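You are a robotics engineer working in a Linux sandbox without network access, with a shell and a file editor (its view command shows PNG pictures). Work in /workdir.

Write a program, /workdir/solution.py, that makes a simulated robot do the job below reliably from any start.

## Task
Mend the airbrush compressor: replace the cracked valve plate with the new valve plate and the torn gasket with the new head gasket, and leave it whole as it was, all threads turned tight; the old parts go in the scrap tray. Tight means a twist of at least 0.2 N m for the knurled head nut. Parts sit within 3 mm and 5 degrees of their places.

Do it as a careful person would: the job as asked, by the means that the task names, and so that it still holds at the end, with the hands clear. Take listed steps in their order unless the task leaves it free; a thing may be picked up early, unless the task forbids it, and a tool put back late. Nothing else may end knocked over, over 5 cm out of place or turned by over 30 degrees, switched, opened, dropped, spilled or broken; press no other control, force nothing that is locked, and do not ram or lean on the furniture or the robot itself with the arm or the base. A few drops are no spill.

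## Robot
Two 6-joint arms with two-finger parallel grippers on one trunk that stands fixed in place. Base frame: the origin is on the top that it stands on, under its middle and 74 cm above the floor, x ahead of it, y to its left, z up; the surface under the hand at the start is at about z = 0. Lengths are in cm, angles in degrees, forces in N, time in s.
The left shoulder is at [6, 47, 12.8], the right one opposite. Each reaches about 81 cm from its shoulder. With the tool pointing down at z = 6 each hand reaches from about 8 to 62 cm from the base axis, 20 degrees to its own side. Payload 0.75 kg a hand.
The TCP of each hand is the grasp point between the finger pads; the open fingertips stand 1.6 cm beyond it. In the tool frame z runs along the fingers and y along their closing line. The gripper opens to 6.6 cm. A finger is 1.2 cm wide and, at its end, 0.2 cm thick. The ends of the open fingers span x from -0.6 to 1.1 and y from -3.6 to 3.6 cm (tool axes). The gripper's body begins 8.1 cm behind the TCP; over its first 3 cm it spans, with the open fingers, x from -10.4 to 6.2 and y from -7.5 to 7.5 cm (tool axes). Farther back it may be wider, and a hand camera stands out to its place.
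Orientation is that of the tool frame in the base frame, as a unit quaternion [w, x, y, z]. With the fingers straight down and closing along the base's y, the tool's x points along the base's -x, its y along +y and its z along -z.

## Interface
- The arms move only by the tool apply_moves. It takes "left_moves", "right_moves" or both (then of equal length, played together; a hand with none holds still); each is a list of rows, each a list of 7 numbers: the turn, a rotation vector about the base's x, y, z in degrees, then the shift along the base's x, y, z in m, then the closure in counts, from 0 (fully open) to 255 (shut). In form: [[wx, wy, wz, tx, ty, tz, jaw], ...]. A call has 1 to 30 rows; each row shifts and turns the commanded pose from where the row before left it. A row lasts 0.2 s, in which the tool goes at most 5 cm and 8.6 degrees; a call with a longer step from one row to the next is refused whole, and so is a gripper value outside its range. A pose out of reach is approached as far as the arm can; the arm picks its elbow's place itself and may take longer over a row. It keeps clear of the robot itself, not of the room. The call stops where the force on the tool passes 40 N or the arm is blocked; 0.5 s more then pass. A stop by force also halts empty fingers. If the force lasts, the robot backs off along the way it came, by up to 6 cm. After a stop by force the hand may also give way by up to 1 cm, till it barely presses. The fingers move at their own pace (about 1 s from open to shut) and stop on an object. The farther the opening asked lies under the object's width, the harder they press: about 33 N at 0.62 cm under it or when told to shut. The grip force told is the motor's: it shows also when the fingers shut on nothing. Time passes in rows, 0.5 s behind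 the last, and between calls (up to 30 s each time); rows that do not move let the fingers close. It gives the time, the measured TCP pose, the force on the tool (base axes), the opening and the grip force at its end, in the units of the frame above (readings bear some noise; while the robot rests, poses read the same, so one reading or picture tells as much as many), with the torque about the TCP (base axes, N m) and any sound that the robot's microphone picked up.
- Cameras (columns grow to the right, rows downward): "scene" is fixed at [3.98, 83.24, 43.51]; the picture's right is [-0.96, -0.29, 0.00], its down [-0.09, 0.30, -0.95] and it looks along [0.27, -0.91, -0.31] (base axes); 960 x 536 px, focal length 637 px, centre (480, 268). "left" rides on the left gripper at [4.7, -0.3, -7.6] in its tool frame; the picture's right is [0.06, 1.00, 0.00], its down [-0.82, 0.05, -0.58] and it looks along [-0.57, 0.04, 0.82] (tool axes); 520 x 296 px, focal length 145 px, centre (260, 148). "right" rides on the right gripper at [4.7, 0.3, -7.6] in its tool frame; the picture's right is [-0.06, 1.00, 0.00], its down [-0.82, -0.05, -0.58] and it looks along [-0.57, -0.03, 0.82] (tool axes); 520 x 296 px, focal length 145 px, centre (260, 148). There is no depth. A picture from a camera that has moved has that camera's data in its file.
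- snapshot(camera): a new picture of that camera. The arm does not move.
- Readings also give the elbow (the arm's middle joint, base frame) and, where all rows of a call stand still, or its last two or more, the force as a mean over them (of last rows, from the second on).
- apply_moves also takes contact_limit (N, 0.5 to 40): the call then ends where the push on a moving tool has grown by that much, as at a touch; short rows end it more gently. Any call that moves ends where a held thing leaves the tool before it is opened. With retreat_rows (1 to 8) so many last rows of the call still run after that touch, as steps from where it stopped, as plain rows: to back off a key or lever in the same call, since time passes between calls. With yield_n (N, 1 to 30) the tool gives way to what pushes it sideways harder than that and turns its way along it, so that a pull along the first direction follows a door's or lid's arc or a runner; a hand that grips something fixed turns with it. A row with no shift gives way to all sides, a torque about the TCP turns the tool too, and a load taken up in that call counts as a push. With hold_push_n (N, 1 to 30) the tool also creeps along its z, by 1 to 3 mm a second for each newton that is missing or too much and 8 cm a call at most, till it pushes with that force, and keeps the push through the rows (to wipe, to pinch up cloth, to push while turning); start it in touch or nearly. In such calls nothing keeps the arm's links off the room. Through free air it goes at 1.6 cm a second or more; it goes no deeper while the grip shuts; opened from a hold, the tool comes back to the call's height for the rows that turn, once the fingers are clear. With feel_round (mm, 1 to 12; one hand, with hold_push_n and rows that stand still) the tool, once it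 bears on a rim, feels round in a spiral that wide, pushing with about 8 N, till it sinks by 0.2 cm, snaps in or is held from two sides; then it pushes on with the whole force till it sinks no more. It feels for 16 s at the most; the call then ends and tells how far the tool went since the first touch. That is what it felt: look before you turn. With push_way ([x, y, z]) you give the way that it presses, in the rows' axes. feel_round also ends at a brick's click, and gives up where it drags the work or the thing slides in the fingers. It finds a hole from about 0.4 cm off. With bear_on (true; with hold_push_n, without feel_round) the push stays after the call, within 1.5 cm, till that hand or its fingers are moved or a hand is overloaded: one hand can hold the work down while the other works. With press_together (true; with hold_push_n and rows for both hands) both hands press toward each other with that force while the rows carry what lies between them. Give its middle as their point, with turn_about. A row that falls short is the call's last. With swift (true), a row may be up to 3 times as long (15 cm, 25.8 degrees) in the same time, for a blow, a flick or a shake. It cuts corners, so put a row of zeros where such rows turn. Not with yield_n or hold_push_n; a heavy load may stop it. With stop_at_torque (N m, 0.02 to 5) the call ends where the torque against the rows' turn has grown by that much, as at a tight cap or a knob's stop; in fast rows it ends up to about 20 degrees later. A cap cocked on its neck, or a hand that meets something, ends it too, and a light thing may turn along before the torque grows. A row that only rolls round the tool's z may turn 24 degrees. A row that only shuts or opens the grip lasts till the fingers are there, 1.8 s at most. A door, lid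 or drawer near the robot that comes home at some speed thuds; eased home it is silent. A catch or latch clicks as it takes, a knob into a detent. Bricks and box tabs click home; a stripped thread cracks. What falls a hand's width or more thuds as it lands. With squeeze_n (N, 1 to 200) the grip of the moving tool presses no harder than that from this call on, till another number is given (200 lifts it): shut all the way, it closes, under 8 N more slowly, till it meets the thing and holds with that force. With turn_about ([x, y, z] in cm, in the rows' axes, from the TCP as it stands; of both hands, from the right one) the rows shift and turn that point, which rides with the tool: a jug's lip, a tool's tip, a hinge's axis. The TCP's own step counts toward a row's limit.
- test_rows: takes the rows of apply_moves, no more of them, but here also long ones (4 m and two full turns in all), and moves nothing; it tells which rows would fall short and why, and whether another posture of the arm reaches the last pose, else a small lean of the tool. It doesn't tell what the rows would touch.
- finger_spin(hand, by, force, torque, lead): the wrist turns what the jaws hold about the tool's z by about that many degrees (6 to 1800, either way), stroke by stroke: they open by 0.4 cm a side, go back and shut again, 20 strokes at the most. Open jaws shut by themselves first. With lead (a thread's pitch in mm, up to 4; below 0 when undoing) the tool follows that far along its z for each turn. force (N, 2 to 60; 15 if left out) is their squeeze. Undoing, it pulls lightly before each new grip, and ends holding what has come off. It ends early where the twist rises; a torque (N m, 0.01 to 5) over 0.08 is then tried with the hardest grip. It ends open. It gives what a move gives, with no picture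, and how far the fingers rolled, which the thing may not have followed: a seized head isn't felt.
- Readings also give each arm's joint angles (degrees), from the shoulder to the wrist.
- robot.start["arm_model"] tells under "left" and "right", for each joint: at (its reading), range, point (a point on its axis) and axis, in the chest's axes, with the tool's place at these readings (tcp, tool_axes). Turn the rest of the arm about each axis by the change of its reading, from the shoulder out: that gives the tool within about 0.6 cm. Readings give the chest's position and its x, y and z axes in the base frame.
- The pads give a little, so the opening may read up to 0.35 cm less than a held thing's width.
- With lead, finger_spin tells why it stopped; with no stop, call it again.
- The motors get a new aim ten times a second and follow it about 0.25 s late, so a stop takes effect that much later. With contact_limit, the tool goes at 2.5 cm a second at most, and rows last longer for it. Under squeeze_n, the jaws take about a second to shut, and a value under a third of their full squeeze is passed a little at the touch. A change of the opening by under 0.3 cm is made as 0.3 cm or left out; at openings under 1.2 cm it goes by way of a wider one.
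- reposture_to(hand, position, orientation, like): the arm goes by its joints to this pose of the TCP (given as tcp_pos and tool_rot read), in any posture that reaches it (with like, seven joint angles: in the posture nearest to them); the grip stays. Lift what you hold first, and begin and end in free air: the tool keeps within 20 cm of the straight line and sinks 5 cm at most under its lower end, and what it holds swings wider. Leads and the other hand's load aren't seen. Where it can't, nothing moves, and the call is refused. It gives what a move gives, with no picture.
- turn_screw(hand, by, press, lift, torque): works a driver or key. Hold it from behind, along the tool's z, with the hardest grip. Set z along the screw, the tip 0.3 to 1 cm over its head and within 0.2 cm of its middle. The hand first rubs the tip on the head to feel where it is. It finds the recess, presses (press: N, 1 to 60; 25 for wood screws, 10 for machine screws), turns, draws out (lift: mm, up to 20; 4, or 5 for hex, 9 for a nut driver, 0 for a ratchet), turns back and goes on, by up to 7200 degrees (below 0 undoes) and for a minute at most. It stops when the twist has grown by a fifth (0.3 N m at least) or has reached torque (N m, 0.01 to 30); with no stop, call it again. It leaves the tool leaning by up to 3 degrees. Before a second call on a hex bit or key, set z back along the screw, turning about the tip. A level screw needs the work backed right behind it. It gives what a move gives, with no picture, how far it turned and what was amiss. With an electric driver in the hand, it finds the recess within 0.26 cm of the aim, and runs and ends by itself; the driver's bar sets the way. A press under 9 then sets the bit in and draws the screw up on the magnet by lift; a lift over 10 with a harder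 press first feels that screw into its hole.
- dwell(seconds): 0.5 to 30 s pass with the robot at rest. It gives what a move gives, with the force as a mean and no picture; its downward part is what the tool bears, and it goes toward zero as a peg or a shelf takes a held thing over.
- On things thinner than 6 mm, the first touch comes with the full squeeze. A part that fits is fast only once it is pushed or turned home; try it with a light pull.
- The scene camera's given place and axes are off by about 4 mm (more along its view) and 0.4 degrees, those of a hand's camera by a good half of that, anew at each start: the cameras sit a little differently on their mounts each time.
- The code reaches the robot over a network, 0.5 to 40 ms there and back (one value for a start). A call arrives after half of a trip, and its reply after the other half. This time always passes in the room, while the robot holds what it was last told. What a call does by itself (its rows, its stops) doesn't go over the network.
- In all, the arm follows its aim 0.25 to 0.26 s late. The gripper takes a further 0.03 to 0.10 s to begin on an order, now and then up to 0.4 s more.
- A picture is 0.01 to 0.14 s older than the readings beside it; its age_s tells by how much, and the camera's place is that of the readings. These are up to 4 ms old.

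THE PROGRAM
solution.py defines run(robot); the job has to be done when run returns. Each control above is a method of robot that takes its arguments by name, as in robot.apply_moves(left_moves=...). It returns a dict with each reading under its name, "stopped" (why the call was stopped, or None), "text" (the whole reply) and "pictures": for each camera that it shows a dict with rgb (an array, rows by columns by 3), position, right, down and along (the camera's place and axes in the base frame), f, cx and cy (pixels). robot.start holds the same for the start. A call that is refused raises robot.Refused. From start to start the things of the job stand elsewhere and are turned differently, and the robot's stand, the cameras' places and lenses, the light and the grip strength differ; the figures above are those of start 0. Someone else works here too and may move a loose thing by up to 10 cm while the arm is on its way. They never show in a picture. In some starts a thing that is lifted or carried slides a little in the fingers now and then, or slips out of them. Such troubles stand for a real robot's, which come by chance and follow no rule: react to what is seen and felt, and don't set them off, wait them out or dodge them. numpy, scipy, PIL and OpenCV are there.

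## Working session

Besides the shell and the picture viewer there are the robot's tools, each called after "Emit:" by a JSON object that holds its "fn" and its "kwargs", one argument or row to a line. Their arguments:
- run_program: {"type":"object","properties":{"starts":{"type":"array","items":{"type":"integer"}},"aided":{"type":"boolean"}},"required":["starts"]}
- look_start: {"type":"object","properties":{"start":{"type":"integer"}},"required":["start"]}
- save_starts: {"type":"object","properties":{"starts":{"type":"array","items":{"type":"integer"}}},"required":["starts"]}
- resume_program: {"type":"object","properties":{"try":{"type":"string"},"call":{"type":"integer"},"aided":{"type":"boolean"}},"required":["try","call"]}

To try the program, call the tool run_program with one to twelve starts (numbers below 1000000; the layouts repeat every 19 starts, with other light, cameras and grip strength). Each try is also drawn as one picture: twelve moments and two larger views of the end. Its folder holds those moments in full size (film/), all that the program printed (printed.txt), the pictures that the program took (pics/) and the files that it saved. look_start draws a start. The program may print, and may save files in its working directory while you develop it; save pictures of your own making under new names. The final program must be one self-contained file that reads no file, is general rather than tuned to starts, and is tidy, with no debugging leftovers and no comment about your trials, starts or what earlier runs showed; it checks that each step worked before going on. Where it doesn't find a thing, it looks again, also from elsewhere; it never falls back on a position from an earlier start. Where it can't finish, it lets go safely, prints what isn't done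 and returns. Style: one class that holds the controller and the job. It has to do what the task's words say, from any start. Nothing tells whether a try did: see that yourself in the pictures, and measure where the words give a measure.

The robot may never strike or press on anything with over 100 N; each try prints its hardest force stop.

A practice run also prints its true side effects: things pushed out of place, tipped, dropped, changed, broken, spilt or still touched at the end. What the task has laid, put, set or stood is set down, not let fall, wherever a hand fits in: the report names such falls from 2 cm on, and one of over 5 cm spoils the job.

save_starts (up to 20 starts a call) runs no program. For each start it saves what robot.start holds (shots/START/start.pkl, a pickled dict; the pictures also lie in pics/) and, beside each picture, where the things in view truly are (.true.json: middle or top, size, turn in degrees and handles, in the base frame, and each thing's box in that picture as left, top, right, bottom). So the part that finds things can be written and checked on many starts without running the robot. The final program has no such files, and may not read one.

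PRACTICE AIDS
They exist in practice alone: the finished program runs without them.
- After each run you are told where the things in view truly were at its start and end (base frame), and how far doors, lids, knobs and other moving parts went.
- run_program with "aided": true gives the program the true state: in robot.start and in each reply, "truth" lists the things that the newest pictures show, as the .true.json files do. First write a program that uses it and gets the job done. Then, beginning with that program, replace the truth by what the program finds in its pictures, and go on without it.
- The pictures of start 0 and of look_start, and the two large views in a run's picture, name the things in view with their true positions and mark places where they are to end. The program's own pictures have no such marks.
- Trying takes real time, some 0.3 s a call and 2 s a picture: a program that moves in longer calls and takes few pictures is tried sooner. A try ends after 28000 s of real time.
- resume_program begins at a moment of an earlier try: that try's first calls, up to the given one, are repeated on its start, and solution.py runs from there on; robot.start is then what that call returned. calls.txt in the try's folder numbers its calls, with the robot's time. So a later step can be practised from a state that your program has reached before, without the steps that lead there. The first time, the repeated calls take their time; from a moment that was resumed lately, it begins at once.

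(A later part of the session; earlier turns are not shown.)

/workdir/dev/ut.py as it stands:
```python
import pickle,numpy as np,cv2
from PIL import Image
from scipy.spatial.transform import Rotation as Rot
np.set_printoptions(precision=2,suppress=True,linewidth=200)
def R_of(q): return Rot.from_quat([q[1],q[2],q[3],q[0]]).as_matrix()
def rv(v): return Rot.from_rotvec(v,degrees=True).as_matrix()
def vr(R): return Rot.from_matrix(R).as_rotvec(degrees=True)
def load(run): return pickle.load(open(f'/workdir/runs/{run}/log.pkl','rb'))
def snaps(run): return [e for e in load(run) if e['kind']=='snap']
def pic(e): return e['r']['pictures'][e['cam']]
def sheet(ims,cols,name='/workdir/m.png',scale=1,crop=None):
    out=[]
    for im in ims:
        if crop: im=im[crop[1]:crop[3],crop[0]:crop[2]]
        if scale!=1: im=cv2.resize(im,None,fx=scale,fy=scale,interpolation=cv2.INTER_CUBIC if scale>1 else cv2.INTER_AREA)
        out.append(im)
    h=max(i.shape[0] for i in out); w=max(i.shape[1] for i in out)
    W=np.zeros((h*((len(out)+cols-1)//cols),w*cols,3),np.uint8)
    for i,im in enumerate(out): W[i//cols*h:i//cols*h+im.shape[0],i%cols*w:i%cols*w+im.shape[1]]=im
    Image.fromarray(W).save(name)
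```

```bash
cd /workdir/w && sed -n 820,1250p core.py
```

```text
    @staticmethod
    def blueness(picture):
        return picture['likeness'][..., SHADES.index('blue')].sum()

    def hunt(self, name):
        """Looks for a thing from above its last place, then from all round."""
        known = self.located if name == 'compressor' else name in self.things
        last = self.where(name) if known else flat(30, 0)
        for hand in self.nearest(last):
            for height, radius in ((16, 16), (26, 48)) if name != 'compressor' else ((26, 48),):
                for picture in self.views(hand, last, height, (0, 90, -90)):
                    if self.search(picture, name, last[:2, 3], radius):
                        return
            for outlook in self.outlooks(hand):
                self.travel(hand, outlook)
                if self.search(self.look(hand), name):
                    return
        raise RuntimeError(f'the {name} is nowhere to be seen')

    def confirm(self, picture, name):
        """Makes sure that a thing is about where it was taken to be, and notes exactly where."""
        before = self.where(name)
        if not (self.sight(picture, name) or self.search(picture, name, before[:2, 3], 16)):
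            self.hunt(name)
            raise LookupError(f'the {name} had to be looked for')
        change = twist_of(inv(before) @ self.where(name))
        if norm(change[:2]) > 2 or (abs(change[5]) > 12 and not self.is_round(name)):
            raise LookupError(f'the {name} has moved')

    # ---------------------------------------------------------------- planning

    @staticmethod
    def hold(name, lean, yaw=0):
        """The tool's pose in a part's frame: across its middle, the fingertips near its underside."""
        part = PARTS[name]
        tips = part.spare + .6 * abs(np.sin(np.radians(lean)))
        depth = FINGERTIP - (part.height / 2 - tips) / np.cos(np.radians(lean))
        return flat(0, 0, yaw, part.height / 2) @ pose(turn=(0, -lean, 0)) @ DOWN @ pose((0, 0, -depth))

    @staticmethod
    def headroom(place):
        """From how far above a part's place the hand comes down on it."""
        return (STUD_TIP + 1.9 if place[2, 3] > 10 else max(5.5, place[2, 3] + 4)) - place[2, 3]

    @staticmethod
    def opening_for(name):
        return min(OPEN, PARTS[name].width + 1.6)

    def workable(self, hand, name, place, hold):
        """The place, for a round part turned to suit, if the hand can work there with that hold; else None."""
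        places = [place]
        if self.is_round(name):
            outward = bearing(place[:3, 3] - SHOULDER[hand])
            places = [flat(*place[:2, 3], outward + off, place[2, 3]) for off in (0, 30, -30, 60, -60, 90, -90, 140, -140)]
        blocks = self.obstacles((name, 'scrap tray') if self.in_tray(place) else (name,))
        for place in places:
            tool = place @ hold
            lines = [self.arm_line(hand, raised(tool, height)) for height in (0, self.headroom(place))]
            if norm(lines[1]) > REACH or norm(lines[0][:2]) < 15 or abs(self.stance(hand, tool)[5]) > 155:
                continue
            points = self.hand_points(hand, tool, self.opening_for(name), False)
            if place[2, 3] > 10 or self.intrusion(points, blocks, .5) < 0:
                return place
        return None

    def in_tray(self, place):
        return (abs((inv(self.where('scrap tray')) @ place)[:3, 3]) < [9, 7, 2.5]).all()

    def plan(self, hand, name, start, end, steepest):
        """A hold with which the hand can bring a part from start to end, with both places; or None."""
        if name in self.borne_by(hand):
            hold = inv(self.things[name][1])
            end = self.workable(hand, name, end, hold)
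            return None if end is None else (hold, start, end)
        upper = start if start[2, 3] > end[2, 3] else end
        ahead = 180 * (abs(self.stance(hand, upper @ DOWN)[5]) > 90)
        for lean in sorted(range(-steepest, steepest + 1, 4), key=lambda lean: abs(lean - .1)):
            for yaw in (0,) if self.is_round(name) else (ahead, 180 - ahead):
                hold = self.hold(name, lean, yaw)
                first = self.workable(hand, name, start, hold)
                last = None if first is None else self.workable(hand, name, end, hold)
                if last is not None:
                    return hold, first, last
        return None

    def spots(self, name, hands):
        """Free places on the table where these hands may lay a part down, the handiest first."""
        free = self.free.copy()
        for frame, low, high, _ in self.obstacles((name,)):
            within = moved(frame, GRID)[..., :2]
            free &= ((within < low) | (within > high)).any(-1)
        room = cv2.distanceTransform(np.pad(free, 1).astype('u1'), cv2.DIST_L2, 5)[1:-1:3, 1:-1:3] * CELL
        points, needed = GRID[::3, ::3, :2], 3.5 if self.is_round(name) else 5.5
        reach = np.max([norm(points - SHOULDER[hand][:2], axis=-1) for hand in hands], 0)
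        cost = 4 * np.maximum(needed + 2 - room, 0) + 2 * np.maximum(reach - 44, 0)
        cost += .3 * norm(points - self.where('compressor')[:2, 3], axis=-1) + .3 * np.maximum(points[..., 0] - 25, 0)
        if len(hands) == 1:     # the middle is kept for passing parts from hand to hand
            cost += np.maximum(16 - abs(points[..., 1]), 0)
        usable = (room > needed) & (reach < 62)
        return points[usable][np.argsort(cost[usable])][:60]

    def destination(self, name, errand):
        if errand == 'fit':
            return self.where('compressor') @ raised(self.seat(name), THREAD * (name in NUTS))
        tray = self.where('scrap tray')
        tray = flat(*tray[:2, 3], bearing(tray[:, 0]), .4)
        taken = [(inv(tray) @ self.where(other))[0, 3] for other in SCRAP
                 if other != name and self.in_tray(self.where(other))]
        return tray @ flat(-3.4 * np.sign(taken[0]) if taken else 3.2, 0, 90)

    def route(self, name, errand):
        """The next leg of an errand ('park', 'fit' or 'scrap'): its hand, its plan and what it does."""
        start, bearer = self.where(name), self.things[name][0]
        hands = [bearer] if bearer in HANDS else self.nearest(start)
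        yaw = bearing(start[:, 0])
        if errand == 'park':
            for hand in hands:
                for steepest in (16, 28):
                    for spot in self.spots(name, [hand]):
                        for turn in (0, 45, -45, 90)[:1 if self.is_round(name) else 4]:
                            plan = self.plan(hand, name, start, flat(*spot, yaw + turn), steepest)
                            if plan:
                                return hand, plan, errand
            raise RuntimeError(f'there is no room to lay the {name} down')
        end = self.destination(name, errand)
        ends = [end] if errand == 'fit' else [end, end @ flat(0, 0, 180)]
        for steepest in (16, 28):
            for hand in sorted(hands, key=self.nearest(end).index):
                for end in ends:
                    plan = self.plan(hand, name, start, end, steepest)
                    if plan:
                        return hand, plan, errand
            giver, taker = hands[0], self.nearest(end)[0]
            for spot in self.spots(name, (giver, taker)):
                for turn in (-90, -60, -120, -30, -150, 0):
                    relay = flat(*spot, yaw + wrap(turn - yaw, 180))
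                    plan = self.plan(giver, name, start, relay, steepest)
                    if plan and any(self.onward(taker, name, relay, end, steepest) for end in ends):
                        return giver, plan, 'park'
        raise RuntimeError(f'neither hand can bring the {name} to its place')

    def onward(self, hand, name, start, end, steepest):
        """Whether the hand could go on with a part once it lies at start."""
        before, self.things[name] = self.things[name], ('table', start)
        plan = self.plan(hand, name, start, end, steepest)
        self.things[name] = before
        return plan is not None

    # ---------------------------------------------------------------- handling parts

    def carry(self, name, errand):
        """Does an errand with a part, in as many legs and attempts as it takes."""
        for _ in range(10):
            hand, (hold, start, end), leg = self.route(name, errand)
            try:
                self.take_turn(hand)
                if name not in self.borne_by(hand):
                    self.note(name, self.things[name][0], start)
                    self.pick(hand, name, hold)
                if leg == 'fit':
                    self.put_on_studs(hand, name, inv(self.where('compressor')) @ end)
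                else:
                    self.set_down(hand, name, end, leg == 'scrap')
                if leg == errand:
                    return
            except LookupError as trouble:
                print(f'Once more: {trouble}.')
                self.back_off(hand)
        raise RuntimeError(f'the {name} could not be brought to its place')

    def back_off(self, hand):
        if not self.borne_by(hand) and self.jaw[hand] == 255:
            self.open_to(hand, self.reading[hand + '_grip_width'] + 1)

    def pick(self, hand, name, hold):
        fitted = self.things[name][0] == 'compressor'
        landmark = 'compressor' if fitted else name
        self.set_opening(hand, self.opening_for(name))
        self.travel(hand, raised(self.where(name) @ hold, self.headroom(self.where(name))))
        self.confirm(self.look(hand), landmark)
        self.lower(hand, self.level(name) @ hold, PARTS[name].height + .9)
        self.confirm(self.look(hand), landmark)
        if self.lower(hand, self.level(name) @ hold, 0) > .35:
            raise LookupError(f'the fingers met something beside the {name}')
        self.shut(hand, name)
        grip = twist_of(inv(hold) @ inv(self.level(name)) @ self.tool(hand))
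        seated = self.things[name]
        self.things[name] = (hand, inv(hold @ pose(grip[:3] * [1, 0, 1], grip[3:] * [0, 1, 0])))
        if not self.lift(hand, self.headroom(self.where(name)) if fitted else 1.5, .06 * fitted):
            self.lower(hand, self.frame(seated[0]) @ seated[1] @ hold, 0, slack=.1)
            self.things[name] = seated
            raise LookupError(f'the {name} does not come off')
        self.sight(self.look(hand), name)

    def level(self, name):
        """A thing's pose, taken as level unless it plainly is not."""
        place = self.where(name)
        return place if tilt_of(place) > 4 else flat(*place[:2, 3], bearing(place[:, 0]), place[2, 3])

    def tool_for(self, name, place):
        """The tool pose that puts the held part at that place."""
        return place @ inv(self.things[name][1])

    def let_go(self, hand, name, bearer, room):
        self.note(name, bearer, self.level(name))
        self.open_to(hand, PARTS[name].width + room)
        self.lift(hand, PARTS[name].height + 1.5)

    def set_down(self, hand, name, place, in_tray):
        if in_tray:
            slot = inv(self.level('scrap tray')) @ place
            self.travel(hand, raised(self.tool_for(name, place), 12))
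            self.confirm(self.look(hand), 'scrap tray')
            place = self.level('scrap tray') @ slot
            place[2, 3] = .4
        self.travel(hand, raised(self.tool_for(name, place), 3.5))
        self.sight(self.look(hand), name)
        if self.lower(hand, self.tool_for(name, place), -1) > (1.2 if in_tray else .6):
            self.free[norm(GRID - place[:3, 3], axis=-1) < 4] = False
            raise LookupError(f'something is in the way of the {name}')
        self.let_go(hand, name, 'table', .7 if in_tray else 1.4)
        self.confirm(self.look(hand), name)
        if in_tray and not self.in_tray(self.where(name)):
            raise LookupError(f'the {name} is not in the tray')

    def put_on_studs(self, hand, name, seat):
        """Brings the held part over the studs, feels it onto them, lets it down and checks that it sits."""
        entry = STUD_TIP - seat[2, 3]

        def goal(aside=(0, 0)):
            return self.tool_for(name, self.where('compressor') @ seat @ flat(*aside))

        def watch():
            picture = self.look(hand)
            self.sight(picture, name)
            self.confirm(picture, 'compressor')

        self.travel(hand, raised(goal(), entry + 1.9))
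        watch()
        for aside in ((0, 0), (0, 0), (.1, 0), (-.1, 0), (0, .1), (0, -.1), (.2, 0), (-.2, 0)):
            self.lower(hand, goal(aside), entry + 1, .3)
            watch()
            self.lower(hand, goal(aside), entry + .45, .15, lean=False)
            watch()
            for _ in range(6):
                if norm(goal(aside)[:2, 3] - self.tool(hand)[:2, 3]) < .05:
                    break
                self.nudge(hand, goal(aside), -.03, lean=False)
            self.lower(hand, goal(aside), entry - .7, .15, lean=False)
            self.sight(self.look(hand), name)
            holes = [(0, 0, 0)] if self.is_round(name) else [(-STUD, 0, 0), (STUD, 0, 0)]
            if moved(self.where(name), holes)[:, 2].max() < STUD_TIP - .4:
                break
            self.lift(hand, 2.2)
            watch()
        else:
            raise LookupError(f'the {name} does not go onto the studs')
        if self.lower(hand, goal(aside), -1, .7, .08, False) > .5:
            raise LookupError(f'the {name} sticks on the studs')
        self.let_go(hand, name, 'compressor', 1.4)
        self.check_seat(self.look(hand), name, seat)

    def check_seat(self, picture, name, seat):
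        self.confirm(picture, 'compressor')
        seen = self.sight(picture, name)
        off = twist_of(inv(seat) @ self.things[name][1])
        if not seen or norm(off[:2]) > .4 or abs(off[2]) > .35 or norm(off[3:5]) > 5:
            raise LookupError(f'the {name} does not sit in its place')
        self.things[name] = ('compressor', seat @ flat(*off[:2], off[5]))

    # ---------------------------------------------------------------- turning nuts

    def reach_nut(self, name, way):
        """Sets the open fingers round a nut, wound back for a stroke. Returns the hand."""
        hand = self.nearest(self.where(name))[0]

        def goal(height=0):
            centre = moved(self.where('compressor'), (PARTS[name].along, 0, self.things[name][1][2, 3] + .65))
            tool = self.reachable(hand, self.from_stance(hand, (*centre + [0, 0, .6], 0, 0, -150 * way)))
            return raised(pose(centre - tool[:3, 3] - .6 * tool[:3, 2]) @ tool, height)

        self.take_turn(hand)
        self.set_opening(hand, 4.2)
        self.travel(hand, goal(3.8))
        self.confirm(self.look(hand), 'compressor')
        self.lower(hand, goal(), 1.9)
        self.confirm(self.look(hand), 'compressor')
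        if self.lower(hand, goal(), 0) > .4:
            raise LookupError(f'the fingers met something beside the {name}')
        return hand

    def roll(self, hand, by, rise=0., stride=23., **options):
        """Rolls the tool counter-clockwise (seen from above) about its own axis."""
        aim, count = self.aim[hand], int(abs(by) / stride) + 1
        return self.play(hand, [aim @ flat(0, 0, -by * k / count, -rise * k / count) for k in range(1, count + 1)],
                         23.9, **options)

    def stroke(self, hand, name, way, squeeze, **options):
        """Winds back, grips the nut and turns it by most of a turn. Returns why it stopped, if it did."""
        self.roll(hand, -165 * way - self.wrist_yaw(hand))
        self.shut(hand, name, squeeze)
        return self.roll(hand, 330 * way, way * PITCH * 330 / 360, **options)

    def unscrew(self, name):
        hand = self.reach_nut(name, 1)
        for _ in range(8):
            self.stroke(hand, name, 1, 25)
            self.open_to(hand, 3.6)
        self.things[name] = ('compressor', raised(self.seat(name), THREAD))
        self.lift(hand, 2.5)
        self.carry(name, 'park')

    def screw_on(self, name):
        self.carry(name, 'fit')
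        hand = self.reach_nut(name, -1)
        for _ in range(12):
            before = self.aim[hand]
            stopped = self.stroke(hand, name, -1, 12, stop_at_torque=.15)
            print('stroke', stopped, self.wrist_yaw(hand), self.reading[hand + '_ft_torque'], self.tool(hand)[2, 3])
            if stopped:
                self.play(hand, [before @ flat(0, 0, turn_of(inv(before) @ self.aim[hand])[2])])
            self.open_to(hand, 3.6)
            if stopped:
                break
        self.roll(hand, 60 - self.wrist_yaw(hand))
        self.shut(hand, name)
        for _ in range(30):
            self.roll(hand, -2)
            print('tight', self.wrist_yaw(hand), self.reading[hand + '_ft_torque'])
            if -self.reading[hand + '_ft_torque'][2] * -1 > TIGHT + .11:
                break
        self.open_to(hand, 3.6)
        self.things[name] = ('compressor', self.seat(name))
        self.lift(hand, 2.5)
        self.check_seat(self.look(hand), name, self.seat(name))

    # ---------------------------------------------------------------- the job

    def steps(self):
        """What is to be done, in order: its wording, its method and that one's arguments."""
        return ([('look round', self.survey)]
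                + [(f'take the {name} off', self.unscrew, name) for name in NUTS]
                + [(f'take the {name} off', self.carry, name, 'park') for name in SLEEVES + COVERS]
                + [(f'scrap the {name}', self.carry, name, 'scrap') for name in SCRAP]
                + [(f'fit the {name}', self.carry, name, 'fit') for name in SPARES + COVERS[::-1] + SLEEVES]
                + [(f'screw the {name} tight', self.screw_on, name) for name in NUTS])

    def mend(self):
        steps = self.steps()
        try:
            while steps:
                steps[0][1](*steps[0][2:])
                print(f'Done: {steps.pop(0)[0]}.')
        except (RuntimeError, LookupError, self.robot.Refused) as trouble:
            print(f'Giving up: {trouble}. Not done: {", ".join(step[0] for step in steps)}.')
        for hand in HANDS:
            self.stand_aside(hand)


def run(robot):
    Mender(robot).mend()
```

```bash
cd /workdir/w && cat tail.py mk.py off.py
```

```text
# ======================= development harness =======================
import pickle as _pk, copy as _cp, traceback as _tb, base64 as _b64, time as _tm, zlib as _zl
np.set_printoptions(precision=2, suppress=True, linewidth=200)
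class _Rob:
    def __init__(s, r, n):
        s.r = r; s.n = n; s.start = r.start; s.Refused = r.Refused; s.truth = r.start.get('truth'); s.log = []; s.known = {}
    def __getattr__(s, k):
        def call(**kw):
            r = getattr(s.r, k)(**kw); s.n += 1
            if 'truth' in r: s.truth = r['truth']
            s.log.append((s.n, k, kw, {a: b for a, b in r.items() if a != 'pictures'}))
            if k != 'snapshot' and (r.get('stopped') or 'heard' in r['text'] or 'short' in r['text']):
                _say('REPLY', s.n, r.get('stopped'), [l for l in r['text'].split('\n') if 'heard' in l or 'short' in l])
            return r
        return call
_out = open('trace.txt', 'w')
def _say(*a): _out.write(' '.join(map(str, a)) + '\n'); _out.flush()
_print = print
def print(*a): _say('>>', *a); _print(*a) if str(a[0]).startswith(('Once', 'Giving')) else None
_TN = {'cracked plate': 'cracked valve plate', 'first sleeve': 'spacer sleeve', 'second sleeve': 'spacer sleeve', 'first nut': 'knurled head nut', 'second nut': 'knurled head nut'}
class Dev(Mender):
    def mem(s): return _cp.deepcopy({k: v for k, v in s.__dict__.items() if k not in ('robot', 'reading', 'shots', 'marks')} | {'reading': {a: b for a, b in s.reading.items() if a not in ('pictures', 'truth', 'text')}})
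    def look(s, hand):
        m = s.mem(); p = super().look(hand); s.shots[s.robot.n] = dict(mem=m, truth=s.robot.truth, hand=hand); p['n'] = s.robot.n; p['truth'] = s.robot.truth
        return p
    def develop(s, hand, shot):
        s.shots[-s.robot.n] = {k: v for k, v in shot.items() if k != 'rgb'}; return super().develop(hand, shot)
    def fit(s, *a):
        r = super().fit(*a); s.ms.append(round(float(r[0]), 2)); return r
    def err(s, name, truth):
        if not truth or (name != 'compressor' and name not in s.things): return ''
        P = s.where(name); C = s.where('compressor')
        if name == 'compressor':
            t = [t for t in truth if t['name'] == 'airbrush compressor']
            if t: s.ct = flat(*t[0]['centre'][:2], t[0]['yaw']) @ flat(0, 1.48)
            return 'off %s' % twist_of(inv(s.ct) @ C)[[0, 1, 5]] if t else ''
        c = moved(P, (0, 0, PARTS[name].height / 2)); t = [t for t in truth if t['name'] == _TN.get(name, name)]
        if not t: return 'no truth'
        t = min(t, key=lambda t: norm(np.array(t['centre']) - c))
        if getattr(s, 'ct', None) is not None: c = moved(s.ct @ inv(C), c)
        return 'ERR %s true %s yaw %s tilt %s' % (c - t['centre'], t['centre'], t['yaw'], t['tilt'])
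    def sight(s, picture, name, guesses=None, span=10):
        s.ms = []; b = s.where(name); ok = super().sight(picture, name, guesses, span)
        _say('  sight', picture.get('n'), name, s.things[name][0] if name in s.things else '', bool(ok), max(s.ms, default=0), len(s.ms), 'chg', twist_of(inv(b) @ s.where(name)), s.err(name, picture.get('truth')) if ok else '')
        return ok
    def lower(s, hand, goal, until, *a, **k):
        n = s.robot.n; h = super().lower(hand, goal, until, *a, **k); d = s.tool(hand)
        _say('  lower', s.robot.n, 'calls', s.robot.n - n, 'until %.2f got %.2f' % (until, h), 'miss', d[:2, 3] - goal[:2, 3], turn_of(d @ inv(goal)), 'F', s.reading[hand + '_wrist_force'])
        return h
    def lift(s, hand, by, *a):
        n = s.robot.n; b = s.tool(hand); ok = super().lift(hand, by, *a)
        _say('  lift', s.robot.n, 'calls', s.robot.n - n, ok, s.tool(hand)[:3, 3] - b[:3, 3], 'F', s.reading[hand + '_wrist_force'])
        return ok
    def travel(s, hand, goal):
        super().travel(hand, goal); d = s.tool(hand)
        _say('  travel', s.robot.n, hand, s.stance(hand, goal), 'miss', d[:3, 3] - goal[:3, 3], turn_of(d @ inv(goal)))
    def shut(s, hand, name, *a):
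        try: super().shut(hand, name, *a)
        finally: _say('  shut', s.robot.n, name, s.reading[hand + '_grip_width'], s.reading[hand + '_finger_force'])
    def route(s, name, errand):
        t = _tm.process_time(); r = super().route(name, errand); hand, (hold, a, b), leg = r
        _say(' route', name, errand, hand, leg, 'lean %.0f' % tilt_of(hold @ DOWN), 'to', b[:3, 3], '%.0f' % bearing(b[:, 0]), 'cpu %.1f' % (_tm.process_time() - t)); return r
    def steps(s):
        out = []
        for k, st in list(enumerate(super().steps()))[FIRST:LAST]:
            def go(*a, k=k, st=st):
                s.marks[k] = (s.robot.n, s.mem()); _say('STEP', k, st[0], 'call', s.robot.n, 'time', s.reading['time'])
                try: st[1](*a)
                finally: s.dump()
            out.append((st[0], go, *st[2:]))
        return out
    def dump(s): _pk.dump(dict(marks=s.marks, shots=s.shots, log=s.robot.log), open('log.pkl', 'wb'))
def run(robot):
    rob = _Rob(robot, CALL)
    if STATE:
        m = Dev.__new__(Dev); m.__dict__.update(_pk.loads(_zl.decompress(_b64.b64decode(STATE)))); m.robot = rob
    else: m = Dev(rob)
    m.shots = {}; m.marks = {}
    try: m.mend()
    except Exception: _say(_tb.format_exc()); _print(_tb.format_exc()[-700:])
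    _say('END', rob.n, m.reading['time'], m.state); m.dump(); _print('END', rob.n, m.reading['time'], 'last step', max(m.marks))
"""mk.py [run first [last]] | mk.py - 0 last | mk.py final"""
import sys,pickle,base64,zlib
a=sys.argv[1:]; src=open('/workdir/w/core.py').read()
if a[:1]!=['final']:
    first=int(a[1]) if len(a)>1 else 0; last=int(a[2]) if len(a)>2 else 99; call=0; state=''
    if a and a[0]!='-':
        call,mem=pickle.load(open(f'/workdir/runs/{a[0]}/log.pkl','rb'))['marks'][first]; state=base64.b64encode(zlib.compress(pickle.dumps(mem))).decode(); print('resume',a[0],'call',call)
    src+=open('/workdir/w/tail.py').read()+f'\nFIRST,LAST,CALL,STATE={first},{last},{call},"{state}"\n'
open('/workdir/solution.py','w').write(src); compile(src,'s','exec')
import sys,pickle,json,time,importlib.util,numpy as np,cv2
from PIL import Image
np.set_printoptions(precision=2,suppress=True,linewidth=220)
sys.path.insert(0,'/workdir'); sys.path.insert(0,'/workdir/dev')
import core
from core import *
from ut import sheet
class Fake:
    def __init__(s,start): s.start=pickle.load(open(f'/workdir/shots/{start%19}/start.pkl','rb'))
def overlay(m,pic,names,scale=2,crop=None):
    im=cv2.resize(pic['rgb'].astype('u1'),None,fx=scale,fy=scale,interpolation=cv2.INTER_CUBIC)
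    for name in names:
        if name!='compressor' and name not in m.things: continue
        P=m.where(name); model=m.compressor_shapes() if name=='compressor' else [(c,s,l+P[2,3]) for c,s,l in m.part_shapes(name)]
        pts,px,n,i,o=m.edges(pic,model,inv(m.camera(pic))@P,m.scenery(pic,name))
        if not len(px): continue
        f,w=m.trace(pic,px,n,i,o,1.5); w=w/(1+(((px-f)*n).sum(1)/.45)**2)
        for u,k in zip(px,w): cv2.circle(im,tuple(((u+.5)*scale-.5).round().astype(int).tolist()),1,(255,0,255) if k>.3 else (255,255,0),-1)
    if crop: im=im[int(crop[1]*scale):int(crop[3]*scale),int(crop[0]*scale):int(crop[2]*scale)]
    return im
class Spy(Mender):
    def fit(s,*a):
        r=super().fit(*a); s.matches.append(round(r[0],2)); return r
    matches=[]
```

```bash
cd /workdir/runs && ls && ls 018_start9 && tail -n 70 018_start9/trace.txt | cut -c1-230
```

```text
002_start0
003_start0
004_start0
005_start0
006_start0
007_start0
008_start0
009_start1
009_start2
009_start3
009_start5
010_start0
011_start0
012_start0
013_start0
014_start0
014_start3
014_start8
014_start9
015_start3
015_start9
016_start3
017_start0
017_start13
018_start0
018_start13
018_start9
calls.txt
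film
film.png
log.pkl
pics
printed.txt
solution.py
trace.txt
  lower 441 calls 11 until -1.00 got 0.06 miss [-0.04 -0.05] [-0.55  0.21 -0.24] F [-1.8, 3.2, 11.8]
  lift 448 calls 6 True [0.04 0.01 2.12] F [0.2, -3.3, -3.1]
  sight 449 torn gasket table True 0.69 1 chg [-0.01 -0.09 -0.09 -0.    0.06  0.24] ERR [ 0.01 -0.03 -0.08] true [12.9, 0.5, 0.3] yaw -91.0 tilt 0
 route torn gasket scrap right scrap lean 8 to [ 32.42 -26.49   0.4 ] 11 cpu 0.0
  travel 450 left [30.   44.18 28.    0.    0.    0.  ] miss [-0.26 -0.42  0.08] [-0.31 -0.31 -0.44]
  travel 451 right [13.36  0.24  7.17  8.06  0.01  8.86] miss [0.5  0.09 1.09] [ 0.62 -0.04 -0.36]
  sight 452 torn gasket table True 0.65 1 chg [-0.3  -0.03  0.11  0.07 -0.66 -0.07] ERR [-0.01  0.27  0.04] true [12.9, 0.5, 0.3] yaw -91.0 tilt 0
  lower 461 calls 9 until 1.40 got 1.23 miss [0.08 0.02] [0.16 0.04 0.23] F [0.3, 1.4, 2.9]
  sight 462 torn gasket table True 0.67 1 chg [-0.11 -0.01 -0.04 -0.02  0.14 -0.07] ERR [-0.02  0.38 -0.  ] true [12.9, 0.5, 0.3] yaw -91.0 tilt 0
  lower 472 calls 10 until 0.00 got 0.37 miss [ 0.07 -0.02] [ 0.36 -0.   -0.36] F [-1.7, -15.9, 21.4]
>> Once more: the fingers met something beside the torn gasket.
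 route torn gasket scrap right scrap lean 8 to [ 32.42 -26.49   0.4 ] 11 cpu 0.0
  travel 473 right [13.32  0.66  7.17  7.53 -0.06  8.6 ] miss [0.11 0.26 1.03] [0.6  0.03 0.13]
  sight 474 torn gasket table True 0.65 1 chg [ 0.12 -0.    0.09  0.01 -0.13  0.06] ERR [-0.02  0.26  0.09] true [12.9, 0.5, 0.3] yaw -91.0 tilt 0
  lower 482 calls 8 until 1.40 got 1.43 miss [-0.    0.02] [0.24 0.13 0.22] F [1.4, 0.8, 2.6]
  sight 483 torn gasket table True 0.66 1 chg [-0.13  0.02 -0.09 -0.09  0.27 -0.  ] ERR [ 0.    0.39 -0.  ] true [12.9, 0.5, 0.3] yaw -91.0 tilt 0
  lower 492 calls 9 until 0.00 got 0.37 miss [ 0.01 -0.03] [0.25 0.19 0.07] F [-2.1, -9.2, 21.2]
>> Once more: the fingers met something beside the torn gasket.
 route torn gasket scrap right scrap lean 8 to [ 32.42 -26.49   0.4 ] 11 cpu 0.0
  travel 493 right [13.35  0.67  7.17  7.67  0.02  8.69] miss [0.12 0.17 1.37] [ 0.86 -0.13  0.22]
  sight 494 torn gasket table True 0.65 1 chg [ 0.13 -0.03  0.08 -0.09 -0.44 -0.03] ERR [-0.03  0.27  0.08] true [12.9, 0.5, 0.3] yaw -91.0 tilt 0
  lower 502 calls 8 until 1.40 got 1.10 miss [ 0.01 -0.03] [-0.47  0.04  0.08] F [1.1, -2.7, 3.2]
  sight 503 torn gasket table True 0.66 1 chg [-0.13  0.03 -0.06  0.14  0.28  0.05] ERR [-0.    0.39  0.02] true [12.9, 0.5, 0.3] yaw -91.0 tilt 0
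  lower 514 calls 11 until 0.00 got 0.35 miss [-0.   0.1] [ 1.25 -0.05 -0.08] F [-1.3, 0.7, 17.8]
>> Once more: the fingers met something beside the torn gasket.
 route torn gasket scrap right scrap lean 8 to [ 32.42 -26.49   0.4 ] 11 cpu 0.0
  travel 515 right [13.34  0.67  7.17  7.51 -0.03  8.71] miss [0.14 0.22 1.23] [0.95 0.01 0.13]
  sight 516 torn gasket table True 0.65 1 chg [ 0.13 -0.02  0.04 -0.1  -0.17 -0.02] ERR [-0.02  0.26  0.06] true [12.9, 0.5, 0.3] yaw -91.0 tilt 0
  lower 523 calls 7 until 1.40 got 1.28 miss [ 0.01 -0.14] [-0.42  0.23  0.54] F [-2.0, -1.5, 2.3]
  sight 524 torn gasket table True 0.66 1 chg [-0.14  0.01 -0.06 -0.04  0.28  0.02] ERR [-0.01  0.39 -0.  ] true [12.9, 0.5, 0.3] yaw -91.0 tilt 0
  lower 534 calls 10 until 0.00 got 0.40 miss [0.14 0.04] [ 0.86 -0.14 -0.27] F [0.9, -7.5, 16.8]
>> Once more: the fingers met something beside the torn gasket.
 route torn gasket scrap right scrap lean 8 to [ 32.42 -26.49   0.4 ] 11 cpu 0.0
  travel 535 right [13.33  0.68  7.17  7.63  0.11  8.69] miss [0.08 0.27 1.16] [ 0.83 -0.11 -0.03]
  sight 536 torn gasket table True 0.66 1 chg [ 0.13 -0.01  0.12 -0.03 -0.37  0.02] ERR [-0.02  0.27  0.11] true [12.9, 0.5, 0.3] yaw -91.0 tilt 0
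  lower 544 calls 8 until 1.40 got 1.32 miss [-0.   -0.06] [ 0.1  -0.03  0.09] F [0.1, -1.6, 1.6]
  sight 545 torn gasket table True 0.66 1 chg [-0.12  0.02 -0.11 -0.03  0.33 -0.  ] ERR [0.   0.39 0.  ] true [12.9, 0.5, 0.3] yaw -91.0 tilt 0
  lower 556 calls 11 until 0.00 got 0.38 miss [0.   0.11] [1.23 0.07 0.31] F [-3.3, -6.6, 17.2]
>> Once more: the fingers met something beside the torn gasket.
 route torn gasket scrap right scrap lean 8 to [ 32.42 -26.49   0.4 ] 11 cpu 0.0
  travel 557 right [13.35  0.67  7.17  7.59  0.17  8.72] miss [0.07 0.23 1.1 ] [ 0.69 -0.22  0.42]
  sight 558 torn gasket table True 0.67 1 chg [ 0.1  -0.01  0.02  0.08 -0.22 -0.03] ERR [-0.01  0.29  0.02] true [12.9, 0.5, 0.3] yaw -91.0 tilt 0
  lower 566 calls 8 until 1.40 got 1.37 miss [ 0.07 -0.04] [0.16 0.03 0.29] F [1.0, 1.2, 2.8]
  sight 567 torn gasket table True 0.66 1 chg [-0.1  -0.01 -0.04  0.06  0.27 -0.04] ERR [-0.02  0.38 -0.03] true [12.9, 0.5, 0.3] yaw -91.0 tilt 0
  lower 577 calls 10 until 0.00 got 0.39 miss [0.08 0.03] [ 0.52 -0.2   0.25] F [2.1, -6.3, 22.5]
>> Once more: the fingers met something beside the torn gasket.
 route torn gasket scrap right scrap lean 8 to [ 32.42 -26.49   0.4 ] 11 cpu 0.0
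  travel 578 right [13.32  0.66  7.17  7.64  0.02  8.63] miss [0.15 0.08 1.1 ] [ 0.9  -0.11  0.2 ]
  sight 579 torn gasket table True 0.67 1 chg [ 0.12  0.    0.12 -0.08 -0.18 -0.05] ERR [-0.02  0.26  0.09] true [12.9, 0.5, 0.3] yaw -91.0 tilt 0
  lower 587 calls 8 until 1.40 got 1.34 miss [ 0.1 -0.1] [-0.1   0.08  0.62] F [-0.1, 1.5, 2.6]
  sight 588 torn gasket table True 0.67 1 chg [-0.13  0.01 -0.09  0.19  0.08  0.07] ERR [-0.01  0.39 -0.01] true [12.9, 0.5, 0.3] yaw -91.0 tilt 0
  lower 598 calls 10 until 0.00 got 0.39 miss [ 0.13 -0.03] [ 0.76 -0.07 -0.23] F [2.9, -6.4, 21.9]
>> Once more: the fingers met something beside the torn gasket.
 route torn gasket scrap right scrap lean 8 to [ 32.42 -26.49   0.4 ] 11 cpu 0.0
  travel 599 right [13.34  0.67  7.17  7.54 -0.08  8.67] miss [0.17 0.22 0.95] [0.76 0.07 0.01]
  sight 600 torn gasket table True 0.63 1 chg [ 0.15  0.01  0.07 -0.05 -0.19 -0.1 ] ERR [0.   0.24 0.06] true [12.9, 0.5, 0.3] yaw -91.0 tilt 0
  lower 608 calls 8 until 1.40 got 1.35 miss [ 0.08 -0.06] [-0.    0.03  0.4 ] F [0.0, 1.2, 2.2]
  sight 609 torn gasket table True 0.66 1 chg [-0.14 -0.01 -0.06 -0.11  0.15  0.13] ERR [-0.01  0.38 -0.  ] true [12.9, 0.5, 0.3] yaw -91.0 tilt 0
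  lower 619 calls 10 until 0.00 got 0.35 miss [ 0.11 -0.13] [-0.78  0.1  -0.57] F [-3.6, -29.2, 25.3]
>> Once more: the fingers met something beside the torn gasket.
 route torn gasket scrap right scrap lean 8 to [ 32.42 -26.49   0.4 ] 11 cpu 0.0
  travel 620 right [13.34  0.66  7.17  7.51  0.09  8.69] miss [0.19 0.37 1.09] [0.77 0.03 0.29]
  sight 621 torn gasket table True 0.65 1 chg [ 0.11 -0.03  0.1  -0.13 -0.28 -0.04] ERR [-0.04  0.27  0.1 ] true [12.9, 0.5, 0.3] yaw -91.0 tilt 0
  lower 629 calls 8 until 1.40 got 1.33 miss [-0.05 -0.09] [ 0.17 -0.11  0.25] F [0.6, 1.6, 3.0]
  sight 630 torn gasket table True 0.67 1 chg [-0.11  0.02 -0.11  0.21  0.36  0.07] ERR [-0.02  0.38 -0.  ] true [12.9, 0.5, 0.3] yaw -91.0 tilt 0
  lower 640 calls 10 until 0.00 got 0.39 miss [-0.03 -0.04] [-0.23  0.35 -0.39] F [-5.3, -17.7, 26.0]
>> Once more: the fingers met something beside the torn gasket.
>> Giving up: the torn gasket could not be brought to its place. Not done: scrap the torn gasket, scrap the cracked plate, fit the valve plate, fit the head gasket, fit the cylinder head, fit the head cover, fit the first sleeve, 
  travel 641 right [ 30.   -44.18  28.     0.     0.     0.  ] miss [-0.3   0.09  0.18] [0.11 0.06 0.56]
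END 641 747.0 [ -1.24  -0.15  -0.24   1.84   0.6   -0.4    0.43  -0.09  -0.03   0.06   0.1    0.03   2.23   0.32  -1.07  -3.64  -1.89   2.66  -0.05  -0.13  -0.04   0.31  -0.03   0.03  28.01   5.72 -62.32]
```

```bash
cd /workdir/runs && grep -n "STEP" 018_start0/trace.txt; awk '/STEP 5/,/STEP 7/' 018_start0/trace.txt | cut -c1-230; awk '/STEP 7/,0' 018_start0/trace.txt | head -50| cut -c1-230
```

```text
1:STEP 0 look round call 0 time 0.0
36:STEP 1 take the first nut off call 36 time 51.6
66:STEP 2 take the second nut off call 121 time 181.3
97:STEP 3 take the first sleeve off call 202 time 314.5
114:STEP 4 take the second sleeve off call 250 time 363.3
132:STEP 5 take the head cover off call 300 time 416.0
149:STEP 6 take the cylinder head off call 347 time 465.9
165:STEP 7 scrap the torn gasket call 403 time 519.8
STEP 5 take the head cover off call 300 time 416.0
 route head cover park left park lean 0 to [16.5 26.   0. ] -107 cpu 0.0
  travel 301 right [ 30.   -44.18  28.     0.     0.     0.  ] miss [-0.25 -0.05 -0.27] [ 0.42 -3.43  0.4 ]
  travel 302 left [ 29.45   2.55  22.6    0.     0.   -44.83] miss [0.07 0.18 0.41] [-0.16 -0.3   0.52]
  sight 303 compressor  True 0.63 1 chg [-0.03 -0.08  0.    0.    0.    0.08] off [ 0.07  0.08 -0.93]
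  lower 310 calls 7 until 1.90 got 1.94 miss [ 0.01 -0.01] [ 0.14  0.21 -0.22] F [5.6, -10.5, 2.8]
  sight 311 compressor  True 0.62 1 chg [ 0.   -0.02  0.    0.    0.    0.05] off [ 0.07  0.06 -0.88]
  lower 318 calls 7 until 0.00 got -0.05 miss [-0.04 -0.06] [0.01 0.09 0.12] F [5.4, -8.5, 2.1]
  shut 319 head cover 5.47 32.9
  lift 326 calls 7 True [-0.04  0.02  5.32] F [-5.9, 11.4, -6.0]
  sight 327 head cover left True 0.69 1 chg [-0.12  0.    0.06  0.01 -0.16 -0.17] ERR [-0.01  0.04 -0.01] true [29.3, 2.8, 21.2] yaw -106.0 tilt 0
  travel 328 left [ 16.48  25.93   5.12   0.23  -0.06 -43.28] miss [ 0.27 -0.14  0.25] [-0.46 -0.11  0.03]
  sight 329 head cover left True 0.77 1 chg [-0.02  0.03 -0.02 -0.02  0.11 -0.08] ERR [-0.08  0.15 -0.27] true [16.5, 25.6, 4.5] yaw -107.0 tilt 0
  lower 340 calls 11 until -1.00 got 0.01 miss [0.04 0.02] [-0.27 -0.24  0.02] F [-2.5, 6.4, 31.0]
  lift 346 calls 5 True [-0.01 -0.03  2.22] F [-0.5, -0.2, -3.8]
  sight 347 head cover table True 0.78 1 chg [ 0.04  0.05 -0.22 -0.24 -0.02 -0.01] ERR [-0.1   0.15 -0.3 ] true [16.3, 25.7, 0.6] yaw -107.0 tilt 0
>> Done: take the head cover off.
STEP 6 take the cylinder head off call 347 time 465.9
 route cylinder head park left park lean 0 to [ 7.5 14.   0. ] -107 cpu 0.0
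  travel 348 left [ 29.36   2.6   23.     0.     0.   -44.63] miss [-0.14  0.2   0.39] [-0.12 -0.32  0.15]
  sight 349 compressor  True 0.66 1 chg [ 0.01  0.07  0.    0.    0.   -0.08] off [ 0.09  0.12 -0.96]
  lower 357 calls 8 until 3.10 got 3.06 miss [-0.05  0.01] [0.07 0.   0.3 ] F [5.6, -11.6, 3.4]
  sight 358 compressor  True 0.64 1 chg [0.01 0.01 0.   0.   0.   0.  ] off [ 0.1   0.13 -0.95]
  lower 366 calls 8 until 0.00 got -0.01 miss [ 0.01 -0.06] [-0.46 -0.3   0.29] F [3.2, -7.6, 1.9]
  shut 367 cylinder head 5.14 32.8
  lift 378 calls 11 True [-0.03 -0.1   7.73] F [-6.4, 11.6, -8.2]
  sight 379 cylinder head left True 0.62 1 chg [ 0.04  0.05 -0.04  0.01 -0.44 -0.14] ERR [-0.05 -0.06 -0.02] true [29.4, 2.6, 21.9] yaw -106.0 tilt 0
  travel 380 left [  7.43  13.96   5.63   0.15  -0.03 -19.22] miss [ 0.11 -0.22  0.34] [-0.44  0.   -0.07]
  sight 381 cylinder head left True 0.58 1 chg [ 0.01  0.01 -0.   -0.2   0.38  0.01] ERR [ 0.13 -0.07 -0.26] true [7.2, 13.6, 5.2] yaw -107.0 tilt 0
  lower 394 calls 13 until -1.00 got -0.27 miss [ 0.08 -0.06] [-0.44  0.05  0.14] F [2.8, 0.1, 16.7]
  lift 402 calls 7 True [ 0.04 -0.01  3.76] F [-0.2, 0.5, -3.5]
  sight 403 cylinder head table True 0.67 1 chg [-0.01 -0.11  0.   -0.08  0.8  -0.11] ERR [ 0.08  0.01 -0.27] true [7.1, 13.7, 1.1] yaw -107.0 tilt 0
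>> Done: take the cylinder head off.
STEP 7 scrap the torn gasket call 403 time 519.8
STEP 7 scrap the torn gasket call 403 time 519.8
 route torn gasket scrap right scrap lean 12 to [ 32.79 -31.25   0.4 ] -21 cpu 0.0
  travel 404 left [30.   44.18 28.    0.    0.    0.  ] miss [-0.25  0.1  -0.27] [-0.02 -0.16 -0.66]
  travel 405 right [29.34  2.27 22.59 11.48 -3.5   8.39] miss [-0.13 -0.24  0.26] [ 3.26 -0.97 -0.49]
  sight 406 compressor  True 0.6 1 chg [-0.02  0.01  0.    0.    0.   -0.02] off [ 0.08  0.14 -0.97]
  lower 419 calls 13 until 1.40 got 1.15 miss [-0.03  0.03] [ 0.25 -0.16 -0.12] F [4.0, 7.2, 1.6]
  sight 420 compressor  True 0.42 4 chg [-0.01  0.02  0.    0.    0.    0.07] off [ 0.07  0.16 -0.9 ]
  lower 425 calls 5 until 0.00 got 0.05 miss [ 0.01 -0.11] [ 0.07 -0.18 -0.19] F [2.9, 4.7, -0.6]
  shut 426 torn gasket 5.69 33.3
  lift 437 calls 11 True [-0.02  0.08  8.22] F [-4.7, -11.5, -5.5]
  sight 438 torn gasket right True 0.6 1 chg [-0.02 -0.11  0.09 -0.12 -0.15  0.07] ERR [-0.04  0.01  0.06] true [29.3, 2.8, 21.1] yaw -106.0 tilt 1
  travel 439 right [ 33.22 -31.3   14.04   4.65  11.48 128.5 ] miss [ 0.14  0.25 -0.14] [ 1.34  3.13 -0.43]
  sight 440 scrap tray table True 0.63 4 chg [ 0.38  0.43 -4.22 -0.15 -0.53  0.47] ERR [-0.61  0.94 -4.65] true [35.2, -29.5, 1.3] yaw -111.0 tilt 0
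  travel 441 right [ 33.5  -31.79   5.54   4.56  11.52 130.  ] miss [0.29 0.08 0.58] [ 1.31  2.33 -0.01]
  sight 442 torn gasket right True 0.61 1 chg [-0.06  0.1  -0.03 -0.04  0.12 -0.04] ERR [ 0.29 -0.04  0.22] true [33.4, -31.3, 4.5] yaw -20.0 tilt 3
  lower 456 calls 14 until -1.00 got 0.10 miss [ 0.08 -0.13] [ 0.48  0.02 -0.02] F [-6.7, -5.0, 31.6]
  lift 463 calls 6 True [-0.01 -0.13  2.15] F [0.0, -1.6, -4.9]
  sight 464 torn gasket table True 0.63 1 chg [-0.04 -0.11  0.09 -0.11  0.   -0.14] ERR [ 0.29 -0.07  0.15] true [33.2, -31.7, 0.7] yaw -21.0 tilt 0
>> Once more: the torn gasket is not in the tray.
 route torn gasket scrap right scrap lean 0 to [ 33.08 -31.74   0.4 ] -21 cpu 0.0
  travel 465 right [ 33.08 -31.94   7.1   -0.1    0.04 -50.23] miss [ 0.14 -0.06 -0.21] [-1.29 -2.9  -0.16]
  sight 466 torn gasket table True 0.54 4 chg [ 0.02  0.02 -0.01 -0.13  0.2  -0.14] ERR [ 0.31 -0.06  0.14] true [33.2, -31.7, 0.7] yaw -21.0 tilt 0
  lower 473 calls 7 until 1.40 got 1.44 miss [-0.03 -0.01] [ 0.22 -0.23  0.24] F [-0.1, 1.5, 2.5]
  sight 474 torn gasket table True 0.48 4 chg [ 0.   -0.03 -0.01 -0.05 -0.03 -0.05] ERR [ 0.31 -0.08  0.13] true [33.2, -31.7, 0.7] yaw -21.0 tilt 0
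  lower 478 calls 4 until 0.00 got 0.02 miss [-0.01 -0.01] [ 0.22 -0.24  0.17] F [0.4, 0.8, 2.5]
  shut 479 torn gasket 5.69 33.0
  lift 482 calls 3 True [-0.49  0.76  1.4 ] F [1.7, -0.2, -2.6]
  sight 483 torn gasket right True 0.48 4 chg [ 0.01  0.01  0.02 -0.23 -0.2  -0.11] ERR [ 0.38 -0.08  0.14] true [32.6, -31.0, 2.1] yaw -20.0 tilt 0
  travel 484 right [ 33.06 -31.75  13.96   0.18  -0.15 -50.3 ] miss [-0.32  0.04 -0.45] [-1.6  -2.35 -0.3 ]
  sight 485 scrap tray table True 0.42 4 chg [ 0.48 -0.53 -0.05  0.24 -0.05 -0.56] ERR [-1.07  1.07 -4.7 ] true [35.0, -29.9, 1.3] yaw -111.0 tilt 0
  travel 486 right [ 32.37 -32.     5.46   0.18  -0.16 -51.09] miss [-0.03  0.12  0.47] [-0.99 -3.77  0.12]
  sight 487 torn gasket right True 0.49 4 chg [-0.01  0.02  0.04  0.   -1.8   0.09] ERR [0.33 0.01 0.26] true [32.5, -31.7, 4.4] yaw -21.0 tilt 4
REPLY 502 stopped in row 2 (right hand): the force on the tool passed its limit at 42 N (the readings are from after the stop); the commanded pose is now the measured one []
  lower 502 calls 15 until -1.00 got 0.15 miss [0.01 0.15] [ 1.17 -1.05 -0.36] F [-0.9, 0.0, 1.1]
  lift 507 calls 4 True [-0.06  0.02  2.21] F [-0.5, 0.0, -4.1]
  sight 508 torn gasket table True 0.51 4 chg [ 0.01 -0.33 -0.02 -0.16  0.05 -0.09] ERR [ 0.32 -0.05  0.13] true [32.4, -31.9, 0.7] yaw -21.0 tilt 0
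>> Once more: the torn gasket is not in the tray.
 route torn gasket scrap right scrap lean 0 to [ 32.39 -31.99   0.4 ] -22 cpu 0.0
  travel 509 right [ 32.31 -32.11   7.1   -0.13   0.11 -51.52] miss [ 0.06 -0.08  0.02] [-0.01  0.19  0.02]
  sight 510 torn gasket table True 0.55 4 chg [-0.01  0.02 -0.01 -0.11 -0.12  0.02] ERR [ 0.32 -0.03  0.11] true [32.4, -31.9, 0.7] yaw -21.0 tilt 0
  lower 517 calls 7 until 1.40 got 1.46 miss [0.03 0.02] [-0.09  0.05 -0.12] F [1.1, 0.6, 2.1]
  sight 518 torn gasket table True 0.51 4 chg [ 0.01 -0.01  0.05 -0.01  0.03  0.03] ERR [ 0.33 -0.04  0.16] true [32.4, -31.9, 0.7] yaw -21.0 tilt 0
  lower 522 calls 4 until 0.00 got 0.02 miss [ 0.07 -0.01] [ 0.   -0.08 -0.04] F [-0.2, 0.7, 3.1]
  shut 523 torn gasket 5.69 32.8
  lift 526 calls 3 True [-0.08 -0.1   1.25] F [-0.7, -0.2, -4.9]
  sight 527 torn gasket right True 0.5 4 chg [ 0.03 -0.02 -0.05 -0.   -0.01  0.15] ERR [ 0.35 -0.08  0.16] true [32.3, -32.0, 1.9] yaw -21.0 tilt 1
  travel 528 right [ 32.43 -31.98  14.01  -0.02  -0.07 -51.31] miss [ 0.2  -0.04  0.02] [-0.2  -0.07 -0.27]
  sight 529 scrap tray table True 0.63 2 chg [ 0.65 -0.87 -0.23 -0.09  0.04  0.24] ERR [-2.11  1.37 -4.93] true [35.0, -30.5, 1.3] yaw -111.0 tilt 0
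  travel 530 right [ 31.4  -32.28   5.51  -0.02  -0.07 -51.57] miss [0.46 0.11 0.84] [ 0.68 -1.43  0.05]
  sight 531 torn gasket right True 0.53 4 chg [-0.07  0.02  0.04 -0.17 -0.1   0.13] ERR [ 0.29 -0.05  0.24] true [31.9, -31.9, 4.8] yaw -20.0 tilt 2
```

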